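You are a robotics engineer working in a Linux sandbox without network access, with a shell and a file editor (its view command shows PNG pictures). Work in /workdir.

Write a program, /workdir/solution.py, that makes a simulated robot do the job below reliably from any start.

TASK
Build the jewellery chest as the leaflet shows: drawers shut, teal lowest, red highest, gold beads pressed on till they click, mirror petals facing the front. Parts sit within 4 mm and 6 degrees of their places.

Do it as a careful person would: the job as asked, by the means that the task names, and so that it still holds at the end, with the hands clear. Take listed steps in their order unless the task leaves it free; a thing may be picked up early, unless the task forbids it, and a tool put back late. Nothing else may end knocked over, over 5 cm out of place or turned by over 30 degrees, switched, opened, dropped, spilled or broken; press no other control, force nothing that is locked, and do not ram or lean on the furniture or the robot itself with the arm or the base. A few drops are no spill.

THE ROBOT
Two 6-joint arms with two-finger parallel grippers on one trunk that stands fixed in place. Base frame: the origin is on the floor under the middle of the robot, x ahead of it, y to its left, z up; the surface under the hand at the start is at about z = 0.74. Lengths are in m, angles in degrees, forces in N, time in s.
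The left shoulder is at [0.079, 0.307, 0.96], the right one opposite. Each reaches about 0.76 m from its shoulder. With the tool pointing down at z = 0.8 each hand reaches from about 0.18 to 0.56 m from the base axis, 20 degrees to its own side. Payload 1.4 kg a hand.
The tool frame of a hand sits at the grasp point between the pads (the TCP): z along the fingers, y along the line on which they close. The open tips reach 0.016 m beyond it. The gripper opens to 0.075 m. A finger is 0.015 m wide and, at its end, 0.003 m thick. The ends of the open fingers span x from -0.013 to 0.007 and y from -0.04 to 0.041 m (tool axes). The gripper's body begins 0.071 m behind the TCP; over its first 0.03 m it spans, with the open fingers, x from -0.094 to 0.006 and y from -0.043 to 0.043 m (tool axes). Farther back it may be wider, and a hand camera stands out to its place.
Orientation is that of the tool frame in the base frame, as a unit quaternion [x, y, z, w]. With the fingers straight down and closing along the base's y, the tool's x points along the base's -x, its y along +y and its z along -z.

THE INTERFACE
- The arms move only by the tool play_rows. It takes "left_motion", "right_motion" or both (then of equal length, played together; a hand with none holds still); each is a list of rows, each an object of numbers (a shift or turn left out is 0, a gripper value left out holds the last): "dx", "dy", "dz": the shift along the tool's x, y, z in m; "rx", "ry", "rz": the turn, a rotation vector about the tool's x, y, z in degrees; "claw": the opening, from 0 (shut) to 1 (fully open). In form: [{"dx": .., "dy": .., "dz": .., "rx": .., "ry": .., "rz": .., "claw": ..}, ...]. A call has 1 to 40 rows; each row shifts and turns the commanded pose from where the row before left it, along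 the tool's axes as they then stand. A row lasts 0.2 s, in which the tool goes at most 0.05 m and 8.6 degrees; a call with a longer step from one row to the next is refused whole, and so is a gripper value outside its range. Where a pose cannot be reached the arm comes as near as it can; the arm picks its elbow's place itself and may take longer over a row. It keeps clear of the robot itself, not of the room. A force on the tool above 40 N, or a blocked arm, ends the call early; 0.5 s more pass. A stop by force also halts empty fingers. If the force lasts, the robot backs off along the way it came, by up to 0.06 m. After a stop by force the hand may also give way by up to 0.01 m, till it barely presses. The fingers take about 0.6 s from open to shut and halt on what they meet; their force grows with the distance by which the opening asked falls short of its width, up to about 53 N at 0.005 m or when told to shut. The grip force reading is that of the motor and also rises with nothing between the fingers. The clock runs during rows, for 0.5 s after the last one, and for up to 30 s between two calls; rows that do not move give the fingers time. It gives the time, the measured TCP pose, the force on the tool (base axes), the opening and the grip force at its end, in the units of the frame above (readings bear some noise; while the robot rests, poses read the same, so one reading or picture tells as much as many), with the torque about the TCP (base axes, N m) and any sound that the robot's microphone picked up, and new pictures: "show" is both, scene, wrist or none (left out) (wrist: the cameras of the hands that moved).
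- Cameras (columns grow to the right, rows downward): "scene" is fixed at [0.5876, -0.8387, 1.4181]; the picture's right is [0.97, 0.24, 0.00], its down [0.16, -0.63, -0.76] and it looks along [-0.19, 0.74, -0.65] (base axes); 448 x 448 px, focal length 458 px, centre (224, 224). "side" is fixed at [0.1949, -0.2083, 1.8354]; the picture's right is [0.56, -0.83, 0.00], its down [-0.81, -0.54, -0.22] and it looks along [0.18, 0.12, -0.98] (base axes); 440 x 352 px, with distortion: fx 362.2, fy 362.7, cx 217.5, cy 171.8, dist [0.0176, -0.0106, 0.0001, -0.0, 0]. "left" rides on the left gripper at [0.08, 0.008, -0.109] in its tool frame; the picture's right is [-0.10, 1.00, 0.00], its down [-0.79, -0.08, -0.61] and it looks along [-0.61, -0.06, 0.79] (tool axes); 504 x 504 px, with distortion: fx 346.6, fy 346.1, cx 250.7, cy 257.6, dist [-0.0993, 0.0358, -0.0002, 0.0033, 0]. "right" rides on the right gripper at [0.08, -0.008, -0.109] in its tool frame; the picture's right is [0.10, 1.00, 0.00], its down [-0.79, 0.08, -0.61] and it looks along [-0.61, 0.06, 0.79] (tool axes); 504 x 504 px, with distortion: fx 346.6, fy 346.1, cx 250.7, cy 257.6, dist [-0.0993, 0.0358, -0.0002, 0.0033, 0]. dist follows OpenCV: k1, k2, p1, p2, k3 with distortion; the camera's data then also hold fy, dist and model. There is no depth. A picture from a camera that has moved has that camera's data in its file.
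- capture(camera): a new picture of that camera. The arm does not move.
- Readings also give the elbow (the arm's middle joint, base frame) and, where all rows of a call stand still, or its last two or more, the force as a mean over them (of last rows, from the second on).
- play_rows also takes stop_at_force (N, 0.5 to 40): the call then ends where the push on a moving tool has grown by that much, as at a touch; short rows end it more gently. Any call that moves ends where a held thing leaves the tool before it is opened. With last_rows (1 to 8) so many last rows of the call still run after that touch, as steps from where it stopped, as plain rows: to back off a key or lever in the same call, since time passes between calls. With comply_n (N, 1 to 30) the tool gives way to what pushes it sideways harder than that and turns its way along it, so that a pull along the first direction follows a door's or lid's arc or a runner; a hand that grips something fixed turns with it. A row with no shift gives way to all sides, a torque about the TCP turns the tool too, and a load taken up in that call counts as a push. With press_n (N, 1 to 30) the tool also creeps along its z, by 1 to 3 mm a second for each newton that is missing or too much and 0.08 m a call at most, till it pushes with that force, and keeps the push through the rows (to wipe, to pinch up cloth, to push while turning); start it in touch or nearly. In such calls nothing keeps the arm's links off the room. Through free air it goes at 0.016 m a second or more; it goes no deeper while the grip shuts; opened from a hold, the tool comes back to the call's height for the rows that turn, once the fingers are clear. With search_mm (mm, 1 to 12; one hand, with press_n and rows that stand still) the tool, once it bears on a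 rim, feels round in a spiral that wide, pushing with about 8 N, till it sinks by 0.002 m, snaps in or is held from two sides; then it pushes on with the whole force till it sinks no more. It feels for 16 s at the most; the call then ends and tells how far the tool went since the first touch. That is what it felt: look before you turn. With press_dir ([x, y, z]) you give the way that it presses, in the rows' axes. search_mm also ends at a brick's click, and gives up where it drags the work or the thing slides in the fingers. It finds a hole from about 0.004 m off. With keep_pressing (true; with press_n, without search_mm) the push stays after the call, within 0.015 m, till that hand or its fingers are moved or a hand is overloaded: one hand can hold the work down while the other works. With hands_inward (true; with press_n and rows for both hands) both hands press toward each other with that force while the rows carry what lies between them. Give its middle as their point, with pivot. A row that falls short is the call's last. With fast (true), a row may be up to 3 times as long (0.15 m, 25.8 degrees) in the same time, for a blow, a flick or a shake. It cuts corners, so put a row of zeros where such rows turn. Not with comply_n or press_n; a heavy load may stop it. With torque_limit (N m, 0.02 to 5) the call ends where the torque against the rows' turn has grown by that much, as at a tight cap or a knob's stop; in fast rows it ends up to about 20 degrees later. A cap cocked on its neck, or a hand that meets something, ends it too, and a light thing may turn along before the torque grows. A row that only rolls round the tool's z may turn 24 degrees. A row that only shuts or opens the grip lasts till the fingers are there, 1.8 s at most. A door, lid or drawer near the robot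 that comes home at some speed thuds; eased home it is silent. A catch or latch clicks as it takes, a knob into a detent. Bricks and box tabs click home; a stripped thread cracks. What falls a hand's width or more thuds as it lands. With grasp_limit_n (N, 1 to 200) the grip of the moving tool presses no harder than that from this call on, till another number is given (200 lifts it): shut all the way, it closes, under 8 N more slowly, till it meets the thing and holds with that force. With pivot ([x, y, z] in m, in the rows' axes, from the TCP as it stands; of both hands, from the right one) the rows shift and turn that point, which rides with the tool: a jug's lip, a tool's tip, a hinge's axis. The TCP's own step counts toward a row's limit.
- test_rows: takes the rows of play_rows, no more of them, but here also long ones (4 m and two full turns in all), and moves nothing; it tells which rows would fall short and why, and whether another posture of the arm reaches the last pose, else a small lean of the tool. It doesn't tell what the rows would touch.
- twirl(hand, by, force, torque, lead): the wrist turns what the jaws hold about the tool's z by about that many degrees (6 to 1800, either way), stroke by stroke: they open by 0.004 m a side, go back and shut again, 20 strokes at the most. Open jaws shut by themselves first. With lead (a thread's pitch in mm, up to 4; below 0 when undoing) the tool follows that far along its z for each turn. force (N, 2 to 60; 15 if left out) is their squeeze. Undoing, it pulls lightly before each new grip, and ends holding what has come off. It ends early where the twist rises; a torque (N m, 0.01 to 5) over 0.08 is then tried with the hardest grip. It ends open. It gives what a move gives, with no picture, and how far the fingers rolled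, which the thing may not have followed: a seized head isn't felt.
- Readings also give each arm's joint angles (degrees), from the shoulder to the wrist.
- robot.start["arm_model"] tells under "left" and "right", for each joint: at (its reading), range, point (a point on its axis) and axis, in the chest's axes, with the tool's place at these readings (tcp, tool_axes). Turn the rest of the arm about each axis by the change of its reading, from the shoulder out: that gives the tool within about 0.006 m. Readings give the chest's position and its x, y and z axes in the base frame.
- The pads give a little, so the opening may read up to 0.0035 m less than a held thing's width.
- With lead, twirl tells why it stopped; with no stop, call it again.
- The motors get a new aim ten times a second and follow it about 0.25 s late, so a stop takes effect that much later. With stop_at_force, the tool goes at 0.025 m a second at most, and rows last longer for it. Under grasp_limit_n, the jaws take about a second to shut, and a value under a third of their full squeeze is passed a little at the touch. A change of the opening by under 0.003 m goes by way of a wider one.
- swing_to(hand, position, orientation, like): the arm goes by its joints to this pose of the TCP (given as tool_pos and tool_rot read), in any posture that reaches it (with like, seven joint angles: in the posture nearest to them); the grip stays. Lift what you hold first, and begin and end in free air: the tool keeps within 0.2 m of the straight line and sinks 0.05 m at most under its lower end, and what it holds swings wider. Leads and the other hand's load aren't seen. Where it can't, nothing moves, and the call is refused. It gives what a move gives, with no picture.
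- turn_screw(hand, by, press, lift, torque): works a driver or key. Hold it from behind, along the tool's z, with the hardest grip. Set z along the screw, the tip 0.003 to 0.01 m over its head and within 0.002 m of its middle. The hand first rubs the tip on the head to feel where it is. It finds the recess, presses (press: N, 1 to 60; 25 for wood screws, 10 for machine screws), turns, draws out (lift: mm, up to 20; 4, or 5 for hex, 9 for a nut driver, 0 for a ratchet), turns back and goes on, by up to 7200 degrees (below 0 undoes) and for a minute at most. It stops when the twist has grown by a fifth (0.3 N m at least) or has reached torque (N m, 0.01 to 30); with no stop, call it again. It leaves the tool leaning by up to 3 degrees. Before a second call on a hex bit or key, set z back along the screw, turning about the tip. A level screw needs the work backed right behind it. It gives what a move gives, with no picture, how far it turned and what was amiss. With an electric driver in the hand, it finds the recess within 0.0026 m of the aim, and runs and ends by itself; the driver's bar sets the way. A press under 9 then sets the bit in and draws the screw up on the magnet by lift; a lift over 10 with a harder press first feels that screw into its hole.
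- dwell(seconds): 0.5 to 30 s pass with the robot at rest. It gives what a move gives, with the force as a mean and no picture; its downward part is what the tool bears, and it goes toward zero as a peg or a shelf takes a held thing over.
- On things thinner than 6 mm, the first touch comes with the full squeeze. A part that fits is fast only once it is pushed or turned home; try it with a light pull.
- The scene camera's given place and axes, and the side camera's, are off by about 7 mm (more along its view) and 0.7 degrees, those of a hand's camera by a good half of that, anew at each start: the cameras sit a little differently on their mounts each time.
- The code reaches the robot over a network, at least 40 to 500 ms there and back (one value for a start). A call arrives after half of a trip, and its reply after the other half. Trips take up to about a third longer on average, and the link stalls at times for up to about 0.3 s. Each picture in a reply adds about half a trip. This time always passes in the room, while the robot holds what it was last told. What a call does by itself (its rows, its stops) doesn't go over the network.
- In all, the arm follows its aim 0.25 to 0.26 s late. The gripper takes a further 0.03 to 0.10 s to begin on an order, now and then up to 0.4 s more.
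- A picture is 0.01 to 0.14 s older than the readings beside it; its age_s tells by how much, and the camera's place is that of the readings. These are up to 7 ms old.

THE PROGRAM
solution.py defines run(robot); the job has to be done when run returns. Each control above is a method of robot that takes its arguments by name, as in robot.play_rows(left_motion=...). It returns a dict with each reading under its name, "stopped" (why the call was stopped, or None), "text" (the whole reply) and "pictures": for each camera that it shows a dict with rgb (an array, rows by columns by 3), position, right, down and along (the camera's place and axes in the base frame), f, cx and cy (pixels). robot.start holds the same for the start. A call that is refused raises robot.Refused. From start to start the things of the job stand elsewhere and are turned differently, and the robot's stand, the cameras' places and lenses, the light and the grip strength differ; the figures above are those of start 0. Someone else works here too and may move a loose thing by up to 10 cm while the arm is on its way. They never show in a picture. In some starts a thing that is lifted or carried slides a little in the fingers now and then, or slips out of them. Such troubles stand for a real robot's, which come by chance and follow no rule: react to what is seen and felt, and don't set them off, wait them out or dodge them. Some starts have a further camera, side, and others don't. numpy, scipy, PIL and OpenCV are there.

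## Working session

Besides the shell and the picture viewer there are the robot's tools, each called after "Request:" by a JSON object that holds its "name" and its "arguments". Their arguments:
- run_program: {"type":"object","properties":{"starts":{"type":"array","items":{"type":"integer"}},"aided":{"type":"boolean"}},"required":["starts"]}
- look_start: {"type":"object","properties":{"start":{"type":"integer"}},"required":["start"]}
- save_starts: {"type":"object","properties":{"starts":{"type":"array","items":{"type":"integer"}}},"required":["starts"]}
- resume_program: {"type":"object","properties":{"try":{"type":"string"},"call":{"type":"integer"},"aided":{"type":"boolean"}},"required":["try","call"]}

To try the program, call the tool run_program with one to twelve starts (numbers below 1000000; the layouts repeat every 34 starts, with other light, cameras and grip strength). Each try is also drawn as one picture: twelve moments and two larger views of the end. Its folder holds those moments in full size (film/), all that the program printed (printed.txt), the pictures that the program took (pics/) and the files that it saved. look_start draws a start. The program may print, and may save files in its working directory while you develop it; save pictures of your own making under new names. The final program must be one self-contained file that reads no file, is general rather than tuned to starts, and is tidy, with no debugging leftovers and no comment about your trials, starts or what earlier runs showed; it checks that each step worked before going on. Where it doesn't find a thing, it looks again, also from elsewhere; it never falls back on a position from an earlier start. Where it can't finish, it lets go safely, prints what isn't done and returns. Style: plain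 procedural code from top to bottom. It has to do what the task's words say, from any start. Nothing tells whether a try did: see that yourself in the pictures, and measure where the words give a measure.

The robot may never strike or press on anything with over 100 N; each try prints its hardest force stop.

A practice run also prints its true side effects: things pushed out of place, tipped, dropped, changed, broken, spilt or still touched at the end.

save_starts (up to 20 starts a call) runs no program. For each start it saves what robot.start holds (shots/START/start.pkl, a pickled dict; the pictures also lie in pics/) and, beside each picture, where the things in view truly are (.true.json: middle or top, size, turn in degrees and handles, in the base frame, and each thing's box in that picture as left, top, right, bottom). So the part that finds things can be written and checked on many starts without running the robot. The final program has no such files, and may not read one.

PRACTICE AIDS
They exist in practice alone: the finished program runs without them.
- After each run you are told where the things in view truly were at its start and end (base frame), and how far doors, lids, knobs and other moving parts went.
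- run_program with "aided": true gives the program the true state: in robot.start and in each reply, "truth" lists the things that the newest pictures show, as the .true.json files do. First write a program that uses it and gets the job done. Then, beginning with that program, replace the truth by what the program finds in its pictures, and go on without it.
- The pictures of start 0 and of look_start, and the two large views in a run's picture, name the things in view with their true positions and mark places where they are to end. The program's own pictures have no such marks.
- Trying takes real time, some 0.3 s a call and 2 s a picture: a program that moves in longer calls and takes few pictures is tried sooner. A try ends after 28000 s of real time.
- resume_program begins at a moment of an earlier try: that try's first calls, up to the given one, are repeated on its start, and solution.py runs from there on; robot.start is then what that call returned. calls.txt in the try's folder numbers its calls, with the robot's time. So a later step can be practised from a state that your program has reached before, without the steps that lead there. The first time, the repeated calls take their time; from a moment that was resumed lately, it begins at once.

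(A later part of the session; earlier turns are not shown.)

```bash
cd /workdir; cat src/l_act.py
```

```text
# ---------------------------------------------------------------- taking hold

def doubt_at(T, doubt, point):
    """Restates a doubt about nudges of T, in its own axes, for nudges about the point in the outer axes."""
    R = T[:3, :3]
    A = np.hstack([np.vstack([R, 0 * R]), twists(T[None, :3, 3], R.T, point)])
    return A @ doubt @ A.T


def see_held(world, views, name, slip, astray):
    """Corrects a held part's place in its hand by the views.  Tells whether it showed in them.

    It may have slid and turned on the pads by `slip`, and the hand itself may be `astray` (mm and degrees)."""
    part = world["parts"][name]
    tool, T = tool_at(world["arms"][part["holder"]]), pose_of(world, name)
    sights = [(view, screens_in(world, view, [name])) for view in views]
    if part["kind"] == "bead":
        # A bead's outline tells little of its distance: the first view places it across its ray, the second along that.
        ray, doubt = unit(T[:3, 3] - views[0]["pose"][:3, 3]), np.zeros((6, 6))
        doubt[:3, :3] = max(1.5, astray) ** 2 * (np.eye(3) - 0.96 * np.outer(ray, ray))
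        seen, support = fit_bodies(sights[:1], [(part["shape"], T)], doubt)
        doubt[:3, :3] = 0.5 ** 2 * np.eye(3) + 2.5 ** 2 * np.outer(ray, ray)
        for sight in sights[1:]:
            closer, shown = fit_bodies([sight], [(part["shape"], seen)], doubt)
            seen = closer if shown > 0.5 else seen
    else:
        spread = np.hypot((slip, 0.3, slip, 0.7, slip, 0.7), np.repeat((astray, astray / 3), 3))
        seen, support = fit_bodies(sights, [(part["shape"], T)], doubt_at(tool, np.diag(spread ** 2), T[:3, 3]))
    if support > 0.5:
        part["pose"] = inverse(tool) @ seen
    return support > 0.5


def still_held(world, name):
    """Whether the fingers still close on the part.  If not, it has to be looked for below them."""
    part = world["parts"][name]
    if part["holder"] and abs(world["arms"][part["holder"]]["gap"] - part["gap"]) > max(1.5, 0.25 * part["gap"]):
        part.update(pose=pose(pose_of(world, name)[:3, 3] * (1, 1, 0)), holder=None, known=False, sure=False, fallen=True)
    return part["holder"] is not None


def relax(world, hand):
    """Takes the load off the arm."""
    arm = world["arms"][hand]
    play(world, hand, paced(arm, np.array([arm["aim"], arm["q"] + arm["bias"]]), 20))


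def let_go(world, hand, opening, sidestep=0):
    """Opens the fingers and draws them back, and by the sidestep away from the camera's side."""
    relax(world, hand)
    for name in held_by(world, hand):
        world["parts"][name].update(pose=pose_of(world, name), holder=None)
    set_claw(world, hand, opening)
    glide(world, hand, tool_at(world["arms"][hand]) @ BACK_OFF @ pose(-sidestep * X))


def grip(world, name, step, opening):
    """Closes in on the part and shuts the fingers, which centre it.  Tells whether it is between them."""
    hand, part, arm = step["hand"], world["parts"][name], world["arms"][step["hand"]]
    T, broad = pose_of(world, name) @ step["grasp"], part["kind"] in ("side", "back", "top")
    # On a drawer's wall the fingers keep away from its front till the last moment, lest they drag it.
    sidestep = 5 * (step["width"] < 4)
    if arrive(world, hand, T @ pose(-sidestep * X), T[:3, 2], 14, 2 if broad and step["width"] < 25 else 1.2):
        if sidestep:
            glide(world, hand, T)
        # Where there is little to pinch, the fingers are first laid on the board, or on the shoulders beside a tab.
        elif apply(T, 16 * Z)[2] < 3.6 and part["kind"] != "bead":
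            glide(world, hand, shifted(T, -5 * Z))
        elif broad and step["width"] > 25 and step["grasp"][2, 3] > 50:
            glide(world, hand, shifted(T, -4 * pose_of(world, name)[:3, 2]))
        miss = difference(inverse(tool_at(arm)) @ T, np.eye(4)) * (1, 0, 1, 0, 1, 0)
        set_claw(world, hand, 0)
        if max(step["width"] - 4, 1) < arm["gap"] < step["width"] + 3:
            part.update(pose=nudged(np.eye(4), miss) @ inverse(step["grasp"]), holder=hand, gap=arm["gap"])
            return True
    let_go(world, hand, opening, sidestep)
    return False


def close_up(world, hand, T, opening):
    """Brings the open hand to a pose from which it can close in on T, and takes a picture there."""
    arm, ready = world["arms"][hand], T @ BACK_OFF
    if travel(world, hand, joints_to(arm, ready), opening) and arrive(world, hand, ready @ pose(6 * Z), T[:3, 2], 6, 3):
        return look(world, hand)
    return None


def pick(world, name, step):
    hand, part, arm = step["hand"], world["parts"][name], world["arms"][step["hand"]]
    part["pose"], T = step["pick"], step["pick"] @ step["grasp"]
    q = joints_to(arm, np.stack([T @ BACK_OFF, T]))
    opening = opening_at(arm, q, step["width"], obstacles(world, [name]))[0]
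    view = make_way(world, hand, q) and close_up(world, hand, T, opening)
    doubt = spread_doubt(part, 1.5, 0.7, 2 if part["kind"] == "top" else 0.7, 1.5) * (1 + 2 * part["fallen"])
    seen, support, _ = refit(world, view, name, doubt) if view else (None, 0, 0)
    if support < (0.57 if part["kind"] == "top" else 0.5):
        part["sure"] = False
        return False
    part["pose"] = seen
    return grip(world, name, step, opening) and glide(world, hand, shifted(tool_at(arm), step["out"])) and still_held(world, name)


def plannable(world, name, job, T):
    """Whether the part could be taken to its goal if it lay at T."""
    part = {**world["parts"][name], "pose": T, "holder": None, "fallen": True, "tried": []}
    steps = plan({**world, "parts": {**world["parts"], name: part}}, name, job)
    return steps is not None and "put" in steps[-1]


def set_down(world, name, job=None):
    """Lays a held part on a free patch of the board, as upright as the hand allows and so that the job can go on from there."""
    part, chance, count = world["parts"][name], world["chance"], 40000
    hand, arm, shape = part["holder"], world["arms"][part["holder"]], part["shape"]
    R = hand_turns(chance, (-100, 100), (-40, 90), (-115, 115), count)
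    laid = pose(chance.uniform((-160, -370, 0), (60, 370, 0), (count, 3)), R @ part["pose"][:3, :3])
    laid[:, 2, 3] = 1.5 - apply(laid, shape["corners"])[..., 2].min(1)
    ups = (np.array(resting_poses(shape))[:, None] @ spins_of(part["kind"]))[..., 2, :3].reshape(-1, 3)
    up, T = ups[(laid[:, 2, :3] @ ups.T).argmax(1)], laid @ inverse(part["pose"])
    leaning = (laid[:, :3, :3] @ up[..., None])[..., 0]
    tilt = np.degrees(np.arccos(np.minimum(leaning[:, 2:], 1))) * unit(cross(leaning, Z) + 1e-9)
    q = joints_to(arm, np.stack([shifted(T, 35 * Z), T, T @ BACK_OFF]))
    cost = posture_cost(arm, q) + length(tilt) / 3 - 8 * up[:, 2] + np.abs(laid[:, 0, 3] + 80) / 100
    cost[skin_of(hand_bodies(T, arm["gap"] + 14), 12)[..., 2].min(1) < 1.5] = np.inf
    others, choices = part_bodies(world, [name]), []
    for i in [i for i in np.argsort(cost)[:600] if cost[i] < np.inf]:
        if (len(choices) < 6 and room(arm, q[:2, i], arm["gap"], others, [(shape, part["pose"])]).min() > 25
                and room(arm, q[:, i], arm["gap"] + 14, obstacles(world, [name])).min() > 1.2):
            landed = nudged(laid[i], np.r_[0, 0, 0, tilt[i]])
            choices.append(i)
            if job is None or plannable(world, name, job, shifted(landed, -apply(landed, shape["corners"])[:, 2].min() * Z)):
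                choices = [i] + choices
                break
    for i in choices[:3]:
        if make_way(world, hand, q[:, i]) and travel(world, hand, q[0, i]):
            arrive(world, hand, shifted(T[i], 8 * Z), -Z, 8, 2)
            glide(world, hand, T[i])
            break
    let_go(world, hand, arm["gap"] + 14)
    part.update(sure=False, fallen=True, tried=[])


def drag(world, name, job):
    """Draws a part that cannot be pinched where it lies into the open, under the shut fingertips."""
    part, chance, bodies = world["parts"][name], world["chance"], obstacles(world, [name])
    shape, shifts = part["shape"], chance.uniform(-100, 100, (200, 3)) * (1, 1, 0)
    moved = apply(part["pose"], shape["skin"][::5]) + np.linspace(0, 1, 8)[:, None, None, None] * shifts[:, None]
    spare = clearance(moved, part_bodies(world, [name]), 70).min(-1)
    free = (spare > np.minimum(spare[0], 3) - 0.7).all(0) & (np.abs(moved[-1, ..., :2] - BOARD_MIDDLE) < BOARD_HALF).all((1, 2))
    shifts = shifts[free][np.argsort(-spare[-1, free])]
    shifts = sorted(shifts[:10], key=lambda shift: not plannable(world, name, job, shifted(part["pose"], shift))) + list(shifts[10:30])
    spots = apply(part["pose"], shape["faces"][shape["faces"][:, 1] @ part["pose"][2, :3] > 0.85, 0])
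    spots = spots[np.argsort(length(spots - apply(part["pose"], centre_of(shape))) - 3 * spots[:, 2])[:25]]
    for shift in shifts if len(spots) else []:
        T = pose(chance.choice(spots, 600), hand_turns(chance, (-130, 130), (-20, 40), (-20, 20), 600)) @ pose(-16 * Z)
        for hand, arm in world["arms"].items():
            q = joints_to(arm, shifted(T, np.array([30 * Z, 2 * Z, 2 * Z + shift / 2, 2 * Z + shift, 30 * Z + shift])[:, None]))
            cost = posture_cost(arm, q) + length(T[:, :3, 3] + 16 * T[:, :3, 2] - spots[0]) / 10
            for i in [i for i in np.argsort(cost)[:25] if cost[i] < np.inf]:
                if room(arm, q[:, i], 0, bodies).min() > 3 and make_way(world, hand, q[:, i]) and travel(world, hand, q[0, i], 0):
                    arrive(world, hand, shifted(T[i], 12 * Z), -Z, 8, 2)
                    bias, arm["bias"] = arm["bias"], arm["bias"] + joints_to(arm, shifted(T[i], -12 * Z)) - joints_to(arm, T[i])
                    done = glide(world, hand, T[i]) and glide(world, hand, shifted(T[i], shift), 6)
                    arm["bias"] = bias
                    glide(world, hand, shifted(tool_at(arm), 35 * Z))
                    part.update(pose=shifted(part["pose"], shift * done), sure=False, fallen=True)
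                    return True
    return False


def look_aslant(world, hand, T):
    """A picture of what the fingers would pinch at T, from one side."""
    arm, swings = world["arms"][hand], world["chance"].uniform((-55, -25, -25), (55, 25, 25), (300, 3))
    q = joints_to(arm, T @ pose(R=turn(swings)) @ pose(-Z * world["chance"].uniform(55, 100, (300, 1))))
    cost = posture_cost(arm, q[None]) + np.abs(np.abs(swings[:, 0]) - 40) / 4 + length(swings[:, 1:]) / 20
    for i in np.argsort(cost)[:40]:
        if cost[i] < 9 and free_room(world, hand, q[[i]], 75)[0] > 22:
            return look(world, hand) if travel(world, hand, q[i], 75) else None
    return None


def hand_over(world, name, step):
    """The taker looks at the part from the side, then from where it closes in."""
    taker, giver = step["hand"], world["arms"][OTHER[step["hand"]]]
    if not (make_way(world, giver["name"], step["meeting"][None]) and travel(world, giver["name"], step["meeting"]) and still_held(world, name)):
        return False
    view = look_aslant(world, taker, pose_of(world, name) @ step["grasp"])
    seen = view and still_held(world, name) and see_held(world, [view], name, 5, 1.5)
    view = still_held(world, name) and close_up(world, taker, pose_of(world, name) @ step["grasp"], step["width"] + 26)
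    if not (view and still_held(world, name) and (see_held(world, [view], name, 1 if seen else 4, 1.8) or seen)):
        return False
    width = giver["gap"]
    if not grip(world, name, step, step["width"] + 26):
        return False
    let_go(world, giver["name"], width + 22)
    return still_held(world, name)


# ---------------------------------------------------------------- fitting parts together

def anchor(world, view, names, play):
    """Moves the view so that these parts show where they are taken to stand.  Tells whether they showed."""
    bodies = [(world["parts"][name]["shape"], world["parts"][name]["pose"]) for name in names]
    T = bodies[0][1]
    doubt = np.diag(play) ** 2 + doubt_at(pose(view["pose"][:3, 3]), view["doubt"], T[:3, 3])
    seen, support = fit_bodies([(view, screens_in(world, view, names))], bodies, doubt)
    if support > 0.45:
        place_view(world, view, T @ inverse(seen) @ view["pose"])
    return support > 0.45


def take_aim(world, name, job, goal):
    """Measures the held part against its place, with its own hand's camera and with the other one.

    The other hand looks from two sides if the first does not see the place, and stays to watch if it is out of the way."""
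    part = world["parts"][name]
    hand, arm, other = part["holder"], world["arms"][part["holder"]], world["arms"][OTHER[part["holder"]]]
    targets = [outline_near(world, names, job["mouth"]) for names in ([name], job["on"])]
    own, wishes = look(world, hand), {"athwart": job["way"] / 2, "along": tool_at(arm)[:3, 1]}
    anchored = anchor(world, own, job["on"], job["play"])
    views, watch = [own] if anchored else [], None
    for _ in range(3):
        if len(views) < 2:
            watch = look_at(world, OTHER[hand], targets, steep=35, distance=180, wanted=28, **wishes)
            if watch and anchor(world, watch, job["on"], job["play"]):
                views.append(watch)
                wishes = {"athwart": 1.3 * unit(job["mouth"] - watch["pose"][:3, 3])}
    seen = views and still_held(world, name) and see_held(world, views, name, 2.5 * len(views), 0.7 if anchored else 2.5)
    T = goal @ inverse(part["pose"]) if seen else tool_at(arm)
    q = joints_to(arm, np.stack([T, T @ BACK_OFF, shifted(T, -job["entry"] * job["way"])]))
    stays = watch and min(room(arm, q, arm["gap"] + 22, arm_bodies(other)).min() - 5, leeway(arm, q, other, other["q"]).min()) > 12
    world["watcher"] = OTHER[hand] if stays else None
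    return (stays or park(world, OTHER[hand])) and seen


def rub(world, hand, way, ease):
    """Moves the command once round a small circle about the way, rocking the tool, and eases the push by so many mm."""
    arm = world["arms"][hand]
    radii = turn(np.arange(0, 361, 45)[:, None] * way) @ np.roll(way, 1)
    steps = np.vstack([np.c_[4 * radii, 0.8 * cross(way, radii)], np.zeros(6)]) - np.r_[ease * way, 0, 0, 0]
    play(world, hand, arm["aim"] + joints_to(arm, nudged(tool_at(arm), steps)) - joints_to(arm, tool_at(arm)))


def peck(world, name, job, goal, scatter):
    """Sets the part lightly against its place and rubs it about there, again and again, till it enters.  Tells whether it did."""
    part, way = world["parts"][name], job["way"]
    hand, arm = part["holder"], world["arms"][part["holder"]]
    touching = shifted(goal, job["lift"] * Z - job["entry"] * way)
    tip = apply(inverse(touching), job["mouth"])
    for offset in scatter:
        T = shifted(touching, offset) @ inverse(part["pose"])
        if not (stroke(world, hand, T, way, 6, job["throat"] + 3.5) and still_held(world, name)):
            return world["snapped"]
        miss = apply(pose_of(world, name), tip) - job["mouth"] - offset
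        if miss @ way < job["throat"] and not world["snapped"]:
            rub(world, hand, way, -3)
        reached = apply(pose_of(world, name), tip) - job["mouth"]
        if world["snapped"] or reached @ way > job["throat"]:
            return world["snapped"] or length(cross(reached, way)) < (3 if job["snaps"] else 4.5)
        arm["bias"] = arm["bias"] + 0.5 * (joints_to(arm, shifted(T, miss @ way * way - miss)) - joints_to(arm, T))
    return False


def shove(world, hand, way, distance, most):
    """Pushes the tool so far along the way, leading it by up to `most` and steering it back onto its line.

    It stops at a snap, and well short of the force that would slide the board."""
    arm = world["arms"][hand]
    start, steer, lead, gone, snapped = tool_at(arm), np.zeros(6), 5.0, 0.0, world["snapped"]
    for _ in range(60):
        on_line = shifted(start, gone * way)
        steer = np.clip(steer + 0.4 * (joints_to(arm, on_line) - arm["q"]), -4, 4)
        along = joints_to(arm, shifted(on_line, way)) - joints_to(arm, on_line)
        aim = joints_to(arm, on_line) + lead * along + FRICTION * np.sign(along) + arm["bias"] + steer
        played = play(world, hand, paced(arm, np.array([arm["aim"], aim]), 12))
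        before, gone = gone, (tool_at(arm) - start)[:3, 3] @ way
        hard = lead >= most or (lead > 5 and world["reply"][hand + "_contact_force"] @ way < -10)
        if not played or world["snapped"] > snapped or gone > distance or (hard and gone < before + 0.7):
            break
        lead = min(lead + 3.5 * (not hard), most) if gone < before + 2 else max(lead - 1, 5)
    return gone


def steady(world, hand, pushing):
    """Leans this hand's shut fingers on the top, so that the other hand does not tip the chest as it pushes on to a pose.

    Tells whether it does."""
    arm, other = world["arms"][hand], world["arms"][OTHER[hand]]
    pushed = joints_to(other, pushing)
    bodies = arm_bodies(other) + arm_bodies(other, pushed)
    spots = apply(pose_of(world, "top"), world["chance"].uniform((-30, -45, 13), (-10, 45, 13), (30000, 3)))
    T = pose(spots, hand_turns(world["chance"], (-100, 100), (0, 80), (-115, 115), len(spots))) @ pose(-16 * Z)
    q = joints_to(arm, np.stack([shifted(T, 30 * Z), T]))
    cost = posture_cost(arm, q) + 3 * np.arccos(-T[:, 2, 2]) + length(q[0] - arm["q"]) / 100
    usable = np.nonzero(cost < np.inf)[0][:800]
    crowded = 45 - room(arm, q[1, usable], 0, bodies, enough=45, stride=5) if len(usable) else 0
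    for i in usable[np.argsort(cost[usable] + crowded / 3)][:60]:
        if min(free_room(world, hand, q[:1, i], 0)[0] - 20, room(arm, q[1:, i], 0, obstacles(world, ["top"]))[0] - 5,
               room(arm, q[1:, i], 0, bodies)[0] - 18, leeway(arm, q[1:, i], other, pushed)[0] - 15) > 0:
            world["watcher"] = None
            set_claw(world, hand, 0)
            if not (travel(world, hand, q[0, i]) and arrive(world, hand, shifted(T[i], 14 * Z), -Z, 8, 3)):
                return False
            shove(world, hand, -Z, 25, 20)
            return True
    return False


def ease_off(world, hand, steadied):
    """Ends a push, and then lifts the other hand if it steadied the chest."""
    relax(world, hand)
    if steadied:
        glide(world, OTHER[hand], shifted(tool_at(world["arms"][OTHER[hand]]), 35 * Z))


def stop_short(world, name, job, goal):
    """How far short of home a part is let go: a drawer where the hand still clears the chest.  None if that is too far out."""
    if not job["short"]:
        return 0
    part, shorts = world["parts"][name], np.arange(15, 39)
    arm = world["arms"][part["holder"]]
    q = joints_to(arm, shifted(goal, -shorts[:, None] * job["way"]) @ inverse(part["pose"]))
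    spare = np.minimum(room(arm, q, arm["gap"] + 8, obstacles(world, [name])), joint_margin(arm, q) + 2)
    clear = spare > np.interp(shorts, (25, 35), (5, 2))
    return shorts[clear.argmax()] if clear.any() else None


def drive(world, name, job, goal, short):
    """Pushes a part that has entered on till it is so far short of home, and rubs it free where it sticks.

    Tells whether it got far enough in to stay there by itself."""
    hand, way = world["parts"][name]["holder"], job["way"]
    for _ in range(3):
        if world["snapped"] or not still_held(world, name):
            break
        left = (goal - pose_of(world, name))[:3, 3] @ way - short
        left -= shove(world, hand, way, max(left, 0) + 8 if job["snaps"] else left + 2 * (not short), job["most"])
        if world["snapped"] or (left < 2.5 and not job["snaps"]):
            break
        rub(world, hand, way, 0)
    if job["snaps"]:
        return world["snapped"]
    return still_held(world, name) and (goal - pose_of(world, name))[:3, 3] @ way < (40 if short else job["entry"] / 2)


def put(world, name, job, goal):
    """Takes the held part to its place and lets it go there.  It stays in the hand if it does not go in."""
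    part, way = world["parts"][name], job["way"]
    hand, arm = part["holder"], world["arms"][part["holder"]]
    near = shifted(goal, 4 * job["lift"] * Z - (job["entry"] + 6) * way)
    hover = shifted(near, job["aside"] - (HOVER - 6) * way)
    q = joints_to(arm, np.stack([hover, goal]) @ inverse(part["pose"]))
    if not (make_way(world, hand, q) and travel(world, hand, q[0])):
        return False
    for spread in (0.3, 0.8, 1.3):
        if not (still_held(world, name) and arrive(world, hand, hover @ inverse(part["pose"]), way, 6, 3)):
            return False
        if not take_aim(world, name, job, goal):
            continue
        short = stop_short(world, name, job, goal)
        if short is None:
            return False
        scatter = cross(way, world["chance"].normal(size=(4, 3))) * np.linspace(0, 2 * spread, 4)[:, None]
        steadied, local = job["tips"] and steady(world, OTHER[hand], goal @ inverse(part["pose"])), arm["local"]
        if steadied and not anchor(world, look(world, hand), job["on"], job["play"]):
            arm["local"] = local
        entered = (arrive(world, hand, near @ inverse(part["pose"]), way, 8, 1.2) and peck(world, name, job, goal, scatter)
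                   and drive(world, name, job, goal, short))
        ease_off(world, hand, steadied)
        if entered:
            q = joints_to(arm, np.stack([tool_at(arm), tool_at(arm) @ BACK_OFF]))
            let_go(world, hand, opening_at(arm, q, arm["gap"], obstacles(world, [name]))[0], 8 * (short > 0))
            return True
        if part["holder"]:
            glide(world, hand, shifted(tool_at(arm), ((hover - pose_of(world, name))[:3, 3] @ way) * way))
        if job["snaps"]:
            # A bead that is drawn off its peg may draw the drawer out.
            job["play"] = (6,) + job["play"][1:]
    return False


def pressing_pose(world, name, job, short):
    """The hand that best presses a part home from so far short, and the pose at which that ends."""
    way, bodies, (spot, gap) = job["way"], obstacles(world, [name]), job["push"]
    yaw, pitch = (each.ravel() for each in np.meshgrid(np.arange(-45, 46, 15), np.arange(0, 91, 5)))
    R = hand_turn(yaw, pitch)
    tips = apply(pose(R=R), box((-5, 6.3), (-gap / 2 - 1, gap / 2 + 1), (16,)))
    foremost = R @ (0.5, 0, 16)
    foremost += ((tips @ way).max(1) - foremost @ way)[:, None] * way
    T, best = pose(apply(job["goal"], spot) - foremost, R), (np.inf, None, None)
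    for hand, arm in world["arms"].items():
        q = joints_to(arm, np.stack([T, shifted(T, -short * way), shifted(T, -(short + 28) * way)]))
        cost = posture_cost(arm, q) + np.where(R[:, :, 2] @ way > 0.6, 6 * (1 - R[:, :, 2] @ way), np.inf) + np.abs(yaw) / 15
        for i in [i for i in np.argsort(cost)[:40] if cost[i] < np.inf]:
            total = cost[i] + crowding(room(arm, q[:, i], gap, bodies).min())
            if total < best[0]:
                best = total, hand, T[i]
    return best[1:]


def press(world, name, job):
    """Pushes a part that has entered its place the rest of the way, with the fingertips on a spot of it."""
    part, way, (spot, gap) = world["parts"][name], job["way"], job["push"]
    rest = apply(job["goal"], spot) - apply(part["pose"], spot)
    short, droop = (job["goal"] - part["pose"])[:3, 3] @ way, rest[2] * (rest[2] > 2.5)
    hand, T = pressing_pose(world, name, job, short)
    if hand is None:
        return False
    arm, ready, world["watcher"] = world["arms"][hand], shifted(T, -(short + 17) * way), None
    q = joints_to(arm, np.stack([ready, T]))
    if not (make_way(world, hand, q) and travel(world, hand, q[0], gap)):
        return False
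    arrive(world, hand, ready, way, 6, 2)
    look(world, hand)
    if arrive(world, hand, shifted(ready, 12 * way - droop * Z), way, 8, 1.5):
        steadied = job["tips"] and steady(world, OTHER[hand], T)
        if droop:
            # A drawer that droops jams unless its front is lifted on the way.
            shove(world, hand, unit(way + 0.4 * Z), 2.7 * droop, job["most"])
        for _ in range(3):
            shove(world, hand, way, (T - tool_at(arm))[:3, 3] @ way + 3 + 3 * job["snaps"], job["most"])
            left = (T - tool_at(arm))[:3, 3] @ way
            if left < 4:
                break
            rub(world, hand, way, 0)
        part["pose"] = shifted(job["goal"], -np.clip(left, 1, max(short, 1)) * way)
        ease_off(world, hand, steadied)
    glide(world, hand, shifted(tool_at(arm), -min(35, short + 20) * way))
    return True


def inspect(world, name, job, goal):
    """How far short of its goal a part that was let go sits, or None if it does not show on the way there."""
    part, way = world["parts"][name], job["way"]
    part["pose"] = shifted(goal, -max((goal - part["pose"])[:3, 3] @ way, 0) * way)
    # A drawer that stands out may droop.
    droop, out = unit(np.array([0, 0, -0.72, 0, -1, 0])), (job["short"] > 0) * (goal - part["pose"])[0, 3]
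    doubt = spread_doubt(part, 0.7, 0.7, 1.2, 1.2) + (out / 9) ** 2 * np.outer(droop, droop)
    doubt[:3, :3] += 3.5 ** 2 * np.outer(way, way)
    hands = sorted(HANDS, key=lambda hand: length(tool_at(world["arms"][hand])[:3, 3] - job["mouth"]))
    for hand in [None] * bool(world["watcher"]) + hands:
        if hand is None:
            view = look(world, world["watcher"])
        else:
            targets = [outline_near(world, names, job["mouth"]) for names in ([name], job["against"])]
            view = look_at(world, hand, targets, steep=35, athwart=way, along=goal[:3, 1])
        if view and (anchor(world, view, job["against"], job["play"]) or view["placed"]):
            seen, support, _ = refit(world, view, name, doubt)
            miss = difference(seen, goal)
            miss -= np.clip(miss @ droop, 0, out / 3.5) * droop
            if support > 0.45 and length(cross(miss[:3], way)) < 3.5 and length(miss[3:]) < 5.5:
                part["pose"] = seen
                return -miss[:3] @ way
    return None
```

```bash
cd /workdir; cat src/m_run.py; cat tmp/devlog.py; cat mk.py build.py
```

```text
# ---------------------------------------------------------------- the leaflet's steps

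TRIES = 5


def new_job(goal, way, entry, mouth, on, **more):
    """The part enters the mouth along the way, and is home at the goal after `entry` mm.

    It is aimed at the parts that it goes `on`, which may stand off by their `play`, and checked `against` some.
    It waits `aside` of its way, is guided from the `throat` on, pushed with a lead of `most` mm, and let go up to
    `short` of home.  `push` is the spot on it, and the gap between the fingers, for pressing it home, which `tips` the chest
    unless that is held down."""
    return {"goal": goal, "way": way, "entry": entry, "mouth": np.array(mouth, float), "on": on, "against": on,
            "play": (1, 1, 0.3, 0.2, 0.2, 1), "aside": np.zeros(3), "lift": 0, "throat": 4.5, "most": 10, "short": 0,
            "push": None, "snaps": False, "tips": False, **more}


def leaflet():
    walls = ["plinth", "first side panel", "second side panel", "back panel"]
    jobs = {"first side panel": new_job(part_pose((1.5, 44, 22)), -Z, 15, (1.5, 44, 22), walls[:1]),
            "second side panel": new_job(part_pose((1.5, -44, 22), 180), -Z, 15, (1.5, -44, 22), walls[:2]),
            "back panel": new_job(part_pose((37, 0, 22), -90), -Z, 15, (37, 0, 22), walls[:3], aside=16 * X),
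            "top": new_job(part_pose((2.5, 0, 130.5)), -Z, 7, (2.5, 0, 137.5), walls, push=((-8, 0, 11), 0))}
    for k, (colour, short) in enumerate((("teal", 35), ("purple", 35), ("red", 15))):
        jobs[colour + " drawer"] = new_job(part_pose((-36.5, 0, 22 + 36 * k)), X, 66.5, (-36.5, 0, 38 + 36 * k), walls + ["top"],
                                           aside=(8 * X + 10 * Z) * (k < 2), short=short, push=((-5, 0, 16.5), 18), throat=10.5, lift=0.7)
    for k, (name, colour) in enumerate((("first", "teal"), ("second", "purple"), ("third", "red"))):
        jobs[name + " bead"] = new_job(pose((-49, 0, 38.5 + 36 * k), turn(-90 * Y)), X, 9.5, (-51, 0, 38.5 + 36 * k), [colour + " drawer"],
                                       against=walls + ["top"], play=(1.5, 1.2, 0.6, 0.5, 0.5, 1), most=22, push=((0, 0, 7.5), 0),
                                       throat=5.7, snaps=True, tips=k > 0)
    for name, y in (("first short petal", -36.5), ("second short petal", 36.5), ("tall petal", 0)):
        jobs[name] = new_job(part_pose((20.5, y, 152.5), -90), -Z, 10.5, (20.5, y, 152.5), ["top"])
    return jobs


def seat(world, name, job, goal):
    """Checks that a part that was let go is home, and presses it on where it isn't."""
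    for count, allowed in enumerate((1.5 if job["push"] else 3.2, 2, 3.2, 3.2)):
        short = inspect(world, name, job, goal)
        if short is not None and short < allowed and (world["snapped"] or not job["snaps"] or allowed > 3):
            world["parts"][name]["pose"] = goal
            return True
        if short is None or count == 3 or not (job["push"] and press(world, name, job)):
            break
    world["parts"][name]["sure"] = False
    return False


def mount(world, name, job):
    """Brings one part to its place, beginning anew from where it is after each mishap."""
    part, world["snapped"] = world["parts"][name], False
    for count in range(3 * TRIES):
        if (count >= TRIES and not part["fallen"]) or not (still_held(world, name) or part["sure"] or find(world, name)):
            return False
        steps = plan(world, name, job)
        if steps is None:
            if not drag(world, name, job):
                return False
            continue
        part["tried"] += steps
        if (part["holder"] or pick(world, name, steps[0])) and all(hand_over(world, name, step) for step in steps[1:]):
            if "put" not in steps[-1]:
                set_down(world, name, job)
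                continue
            goal = pose(job["goal"][:3, 3], steps[-1]["put"][:3, :3])
            if put(world, name, job, goal) and seat(world, name, job, goal):
                return True
    return False


def run(robot):
    world, jobs = new_world(robot), leaflet()
    if survey(world):
        for name in [*STREWN, *jobs]:
            if not world["parts"][name]["sure"]:
                find(world, name)
        for name in list(jobs):
            if not mount(world, name, jobs[name]):
                break
            del jobs[name]
    for hand in HANDS:
        for name in held_by(world, hand):
            set_down(world, name)
        park(world, hand)
    print("Not done: " + ", ".join(jobs) if jobs else "The chest is built.")
import pickle, traceback, time, base64, zlib
np.set_printoptions(suppress=True,precision=2,linewidth=200)
VIEWS=[]; DEPTH=[0]; W=[None]
LOG=open('log.txt','w')
def P(*a): print(' '*DEPTH[0]+'%.0f'%(W[0]['reply']['t'] if W[0] else 0),*a,file=LOG,flush=True)
def said(world):
    r=world['reply']; return [l for l in r['text'].split('\n') if l and not l.startswith(('left_','right_','t:','chest','left joints','right joints','truth'))]
def show_truth(world,*keys):
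    for t in world['reply'].get('truth',[]):
        if any(k in t['name'] for k in keys): print('   truth',t['name'],t['centre'],t['size'],t['yaw'],t['tilt'],t['foot_top_z'])
def brief(x):
    if isinstance(x,np.ndarray) and x.shape==(4,4): return 'T'+brief(np.r_[x[:3,3],turn_of(x)])
    if isinstance(x,np.ndarray) and x.shape==(6,6): return 'sd'+brief(np.sqrt(np.abs(np.diag(x))))
    if isinstance(x,np.ndarray): return str(x.round(1).tolist()).replace(', ',' ').replace('-0.0','0').replace('.0','') if x.size<8 else 'arr'
    if isinstance(x,(float,np.floating)): return '%.2f'%x
    if isinstance(x,(str,int,bool,np.bool_)) or x is None: return str(x)
    if isinstance(x,tuple): return '('+','.join(map(brief,x))+')'
    return '.'
def traced(name,enter=True):
    f=globals()[name]
    def g(*a,**k):
        if enter: P('>',name,*[brief(x) for x in a if brief(x)!='.'])
        DEPTH[0]+=1; t=time.process_time()
        try: r=f(*a,**k)
        finally: DEPTH[0]-=1
        t=time.process_time()-t
        if not enter or r is False: P('<',name,*([] if enter else [x for x in a if isinstance(x,str)]),brief(r),'cpu %.1f'%t if t>3 else '')
        return r
    globals()[name]=g
_look=look
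def look(world,hand,*a,**k):
    v=_look(world,hand,*a,**k); arm=world['arms'][hand]
    VIEWS.append({**{k:v[k] for k in('rgb','pose','lens','dist','camera','placed','doubt','hand')},'ground':world.get(hand+' ground'),'state':state_of(world),'t':world['reply']['t'],'truth':world['reply'].get('truth')})
    VIEWS[-1]['hand']=[T for _,T in v['hand']]; v['no']=len(VIEWS)-1
    P(f'look#{len(VIEWS)-1}',hand[0],'' if v['placed'] else 'UNPLACED',brief(v.get('miss')))
    return v
_fit=fit_bodies
def fit_bodies(sights,bodies,doubt):
    r=_fit(sights,bodies,doubt); kind=lambda sh:([k for k,s in SHAPES.items() if s is sh]+['?'])[0]
    P('fit',*[v.get('no') for v,_ in sights],kind(bodies[0][0]),brief(difference(r[0],bodies[0][1])),'%.2f'%r[1])
    for view,_ in sights:
        if 'no' in view: VIEWS[view['no']].setdefault('fits',[]).append((view['pose'],[(kind(sh),r[0]@inverse(bodies[0][1])@T) for sh,T in bodies]))
    return r
_note=note
def note(world,reply):
    W[0]=world; r=_note(world,reply); s=[l for l in said(world) if not l.startswith(('Moved','ok','done'))]
    if reply.get('stopped') or any(k in reply.get('text','') for k in ('click','thud','short by','sound','heard','left the')): P('!!',reply.get('stopped'),s,*([brief(a['q']) for a in world['arms'].values()] if 'short by' in reply['text'] else []))
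    return r
_stroke=stroke
def stroke(world,hand,T,way,back,beyond=0.0):
    r=_stroke(world,hand,T,way,back,beyond); n,job=CUR; Tn=tool_at(world['arms'][hand])
    tip=apply(Tn@inverse(T),job['mouth'])-job['mouth'] if beyond else None
    P('stroke',hand[0],brief(difference(Tn,T)),'' if r else 'FAILED',*(['tip',brief(tip)] if beyond else [])); return r
_claw=set_claw
def set_claw(world,hand,gap):
    _claw(world,hand,gap); P('claw',hand,brief(float(gap)),'->',brief(world['arms'][hand]['gap']))
_plan=plan
def plan(world,name,*a):
    t=time.process_time(); st=_plan(world,name,*a)
    if world is W[0]: P('plan',name,'%.1fs'%(time.process_time()-t),st and [(s['hand'],*s['grasp'][:3,3].round().astype(int).tolist(),*s['grasp'][:3,2].round(1).tolist(),int(s['width'])) for s in st],'' if not st or 'put' in st[-1] else 'LAY')
    return st
_shove=shove
def shove(world,hand,way,distance,most):
    global play
    old=play; arm=world['arms'][hand]; T0=tool_at(arm)
    def play(w,h,aims,*a,**k):
        r=old(w,h,aims,*a,**k); P('  push',brief(difference(tool_at(arm),T0)),'lead',brief(difference(tool_at(arm,arm['aim']-arm['bias']),tool_at(arm))),'F',w['reply'][h+'_contact_force']); return r
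    P('shove',brief(float(distance)))
    try: return _shove(world,hand,way,distance,most)
    finally: play=old
def state_of(world):
    return pickle.loads(pickle.dumps({**{k:v for k,v in world.items() if k not in('robot','reply','parts') and 'grasps' not in k},'parts':{n:{k:v for k,v in p.items() if k!='shape'} for n,p in world['parts'].items()}}))
_peck=peck
def peck(world,name,job,*a):
    r=_peck(world,name,job,*a); P('pecked',brief(difference(pose_of(world,name),a[0]))); return r
def restore(robot,state):
    w={'chance':np.random.default_rng(0),**state,'robot':robot}; w['parts']={n:dict(p,shape=SHAPES[p['kind']]) for n,p in state['parts'].items()}; note(w,robot.start); return w
for _n in ('find','pick','hand_over','put','take_aim','peck','grip','let_go','press','seat','rub','drive','set_down','steady','drag','study_bead'): traced(_n)
for _n in ('travel',): 
    _tr=travel
    def travel(*a,**k):
        r=_tr(*a,**k)
        if not r: P('travel FAILED',a[1])
        return r
_insp=inspect
def inspect(world,name,job,goal):
    r=_insp(world,name,job,goal); P('inspect',brief(r),brief(difference(world['parts'][name]['pose'],goal))); return r
CHECK={}; CUR=[None,None]
_mount=mount
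def mount(world,name,job):
    CHECK[name]=(world['reply']['t'],state_of(world)); P('=====',name)
    CUR[:]=name,job
    if name==globals().get('STOP'): return False
    r=_mount(world,name,job)
    if not r and ('bead' in name or 'petal' in name):
        print('Not done:',name)
        if world['parts'][name]['holder']: set_down(world,name)
        return True
    return r
_run=run
def run(robot):
    try:
        if 'RESUME' in globals():
            first,state=pickle.loads(zlib.decompress(base64.b64decode(RESUME))); world=restore(robot,state)
            jobs=leaflet(); names=list(jobs)
            if state.get('resync'):
                for h in HANDS: resync(world,h)
            for name in names[names.index(first):]:
                if not mount(world,name,jobs[name]): print('Not done:',name); break
            for hand in HANDS: park(world,hand)
        else: _run(robot)
    except Exception: print(traceback.format_exc()[-450:])
    pickle.dump(VIEWS,open('views.pkl','wb')); pickle.dump(CHECK,open('check.pkl','wb'))
TRIES=4
"""mk.py [--from RUN job] [--stop job] [extra files]: builds a dev solution; prints the call to resume from"""
import sys,glob,pickle,base64,zlib
a=sys.argv[1:]; tail=''
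src=''.join(open(f).read() for f in sorted(glob.glob('/workdir/src/*.py')))+'\n\n'+open('/workdir/tmp/devlog.py').read()
while a:
    if a[0]=='--from':
        d=glob.glob(f'/workdir/runs/{a[1]}*')[0]; C=pickle.load(open(d+'/check.pkl','rb')); n=[k for k in C if k.startswith(a[2])][0]; t,state=C[n]
        tail+='RESUME=%r\n'%base64.b64encode(zlib.compress(pickle.dumps((n,state))))
        calls=[l.split() for l in open(d+'/calls.txt') if l.strip()]
        print(d,t,[c for c in calls if abs(float(c[1])-t)<0.06]); a=a[3:]
    elif a[0]=='--stop': tail+='STOP=[k for k in leaflet() if k.startswith(%r)][0]\n'%a[1]; a=a[2:]
    else: src+='\n\n'+open(a[0]).read(); a=a[1:]
src+='\n'+tail; compile(src,'solution.py','exec'); open('/workdir/solution.py','w').write(src)
import sys,glob
src=''.join(open(f).read() for f in sorted(glob.glob('/workdir/src/*.py')))
for f in sys.argv[1:]: src+='\n\n'+open(f).read()
compile(src,'solution.py','exec')
open('/workdir/solution.py','w').write(src)
print(len(src.split('\n')),'lines')
```

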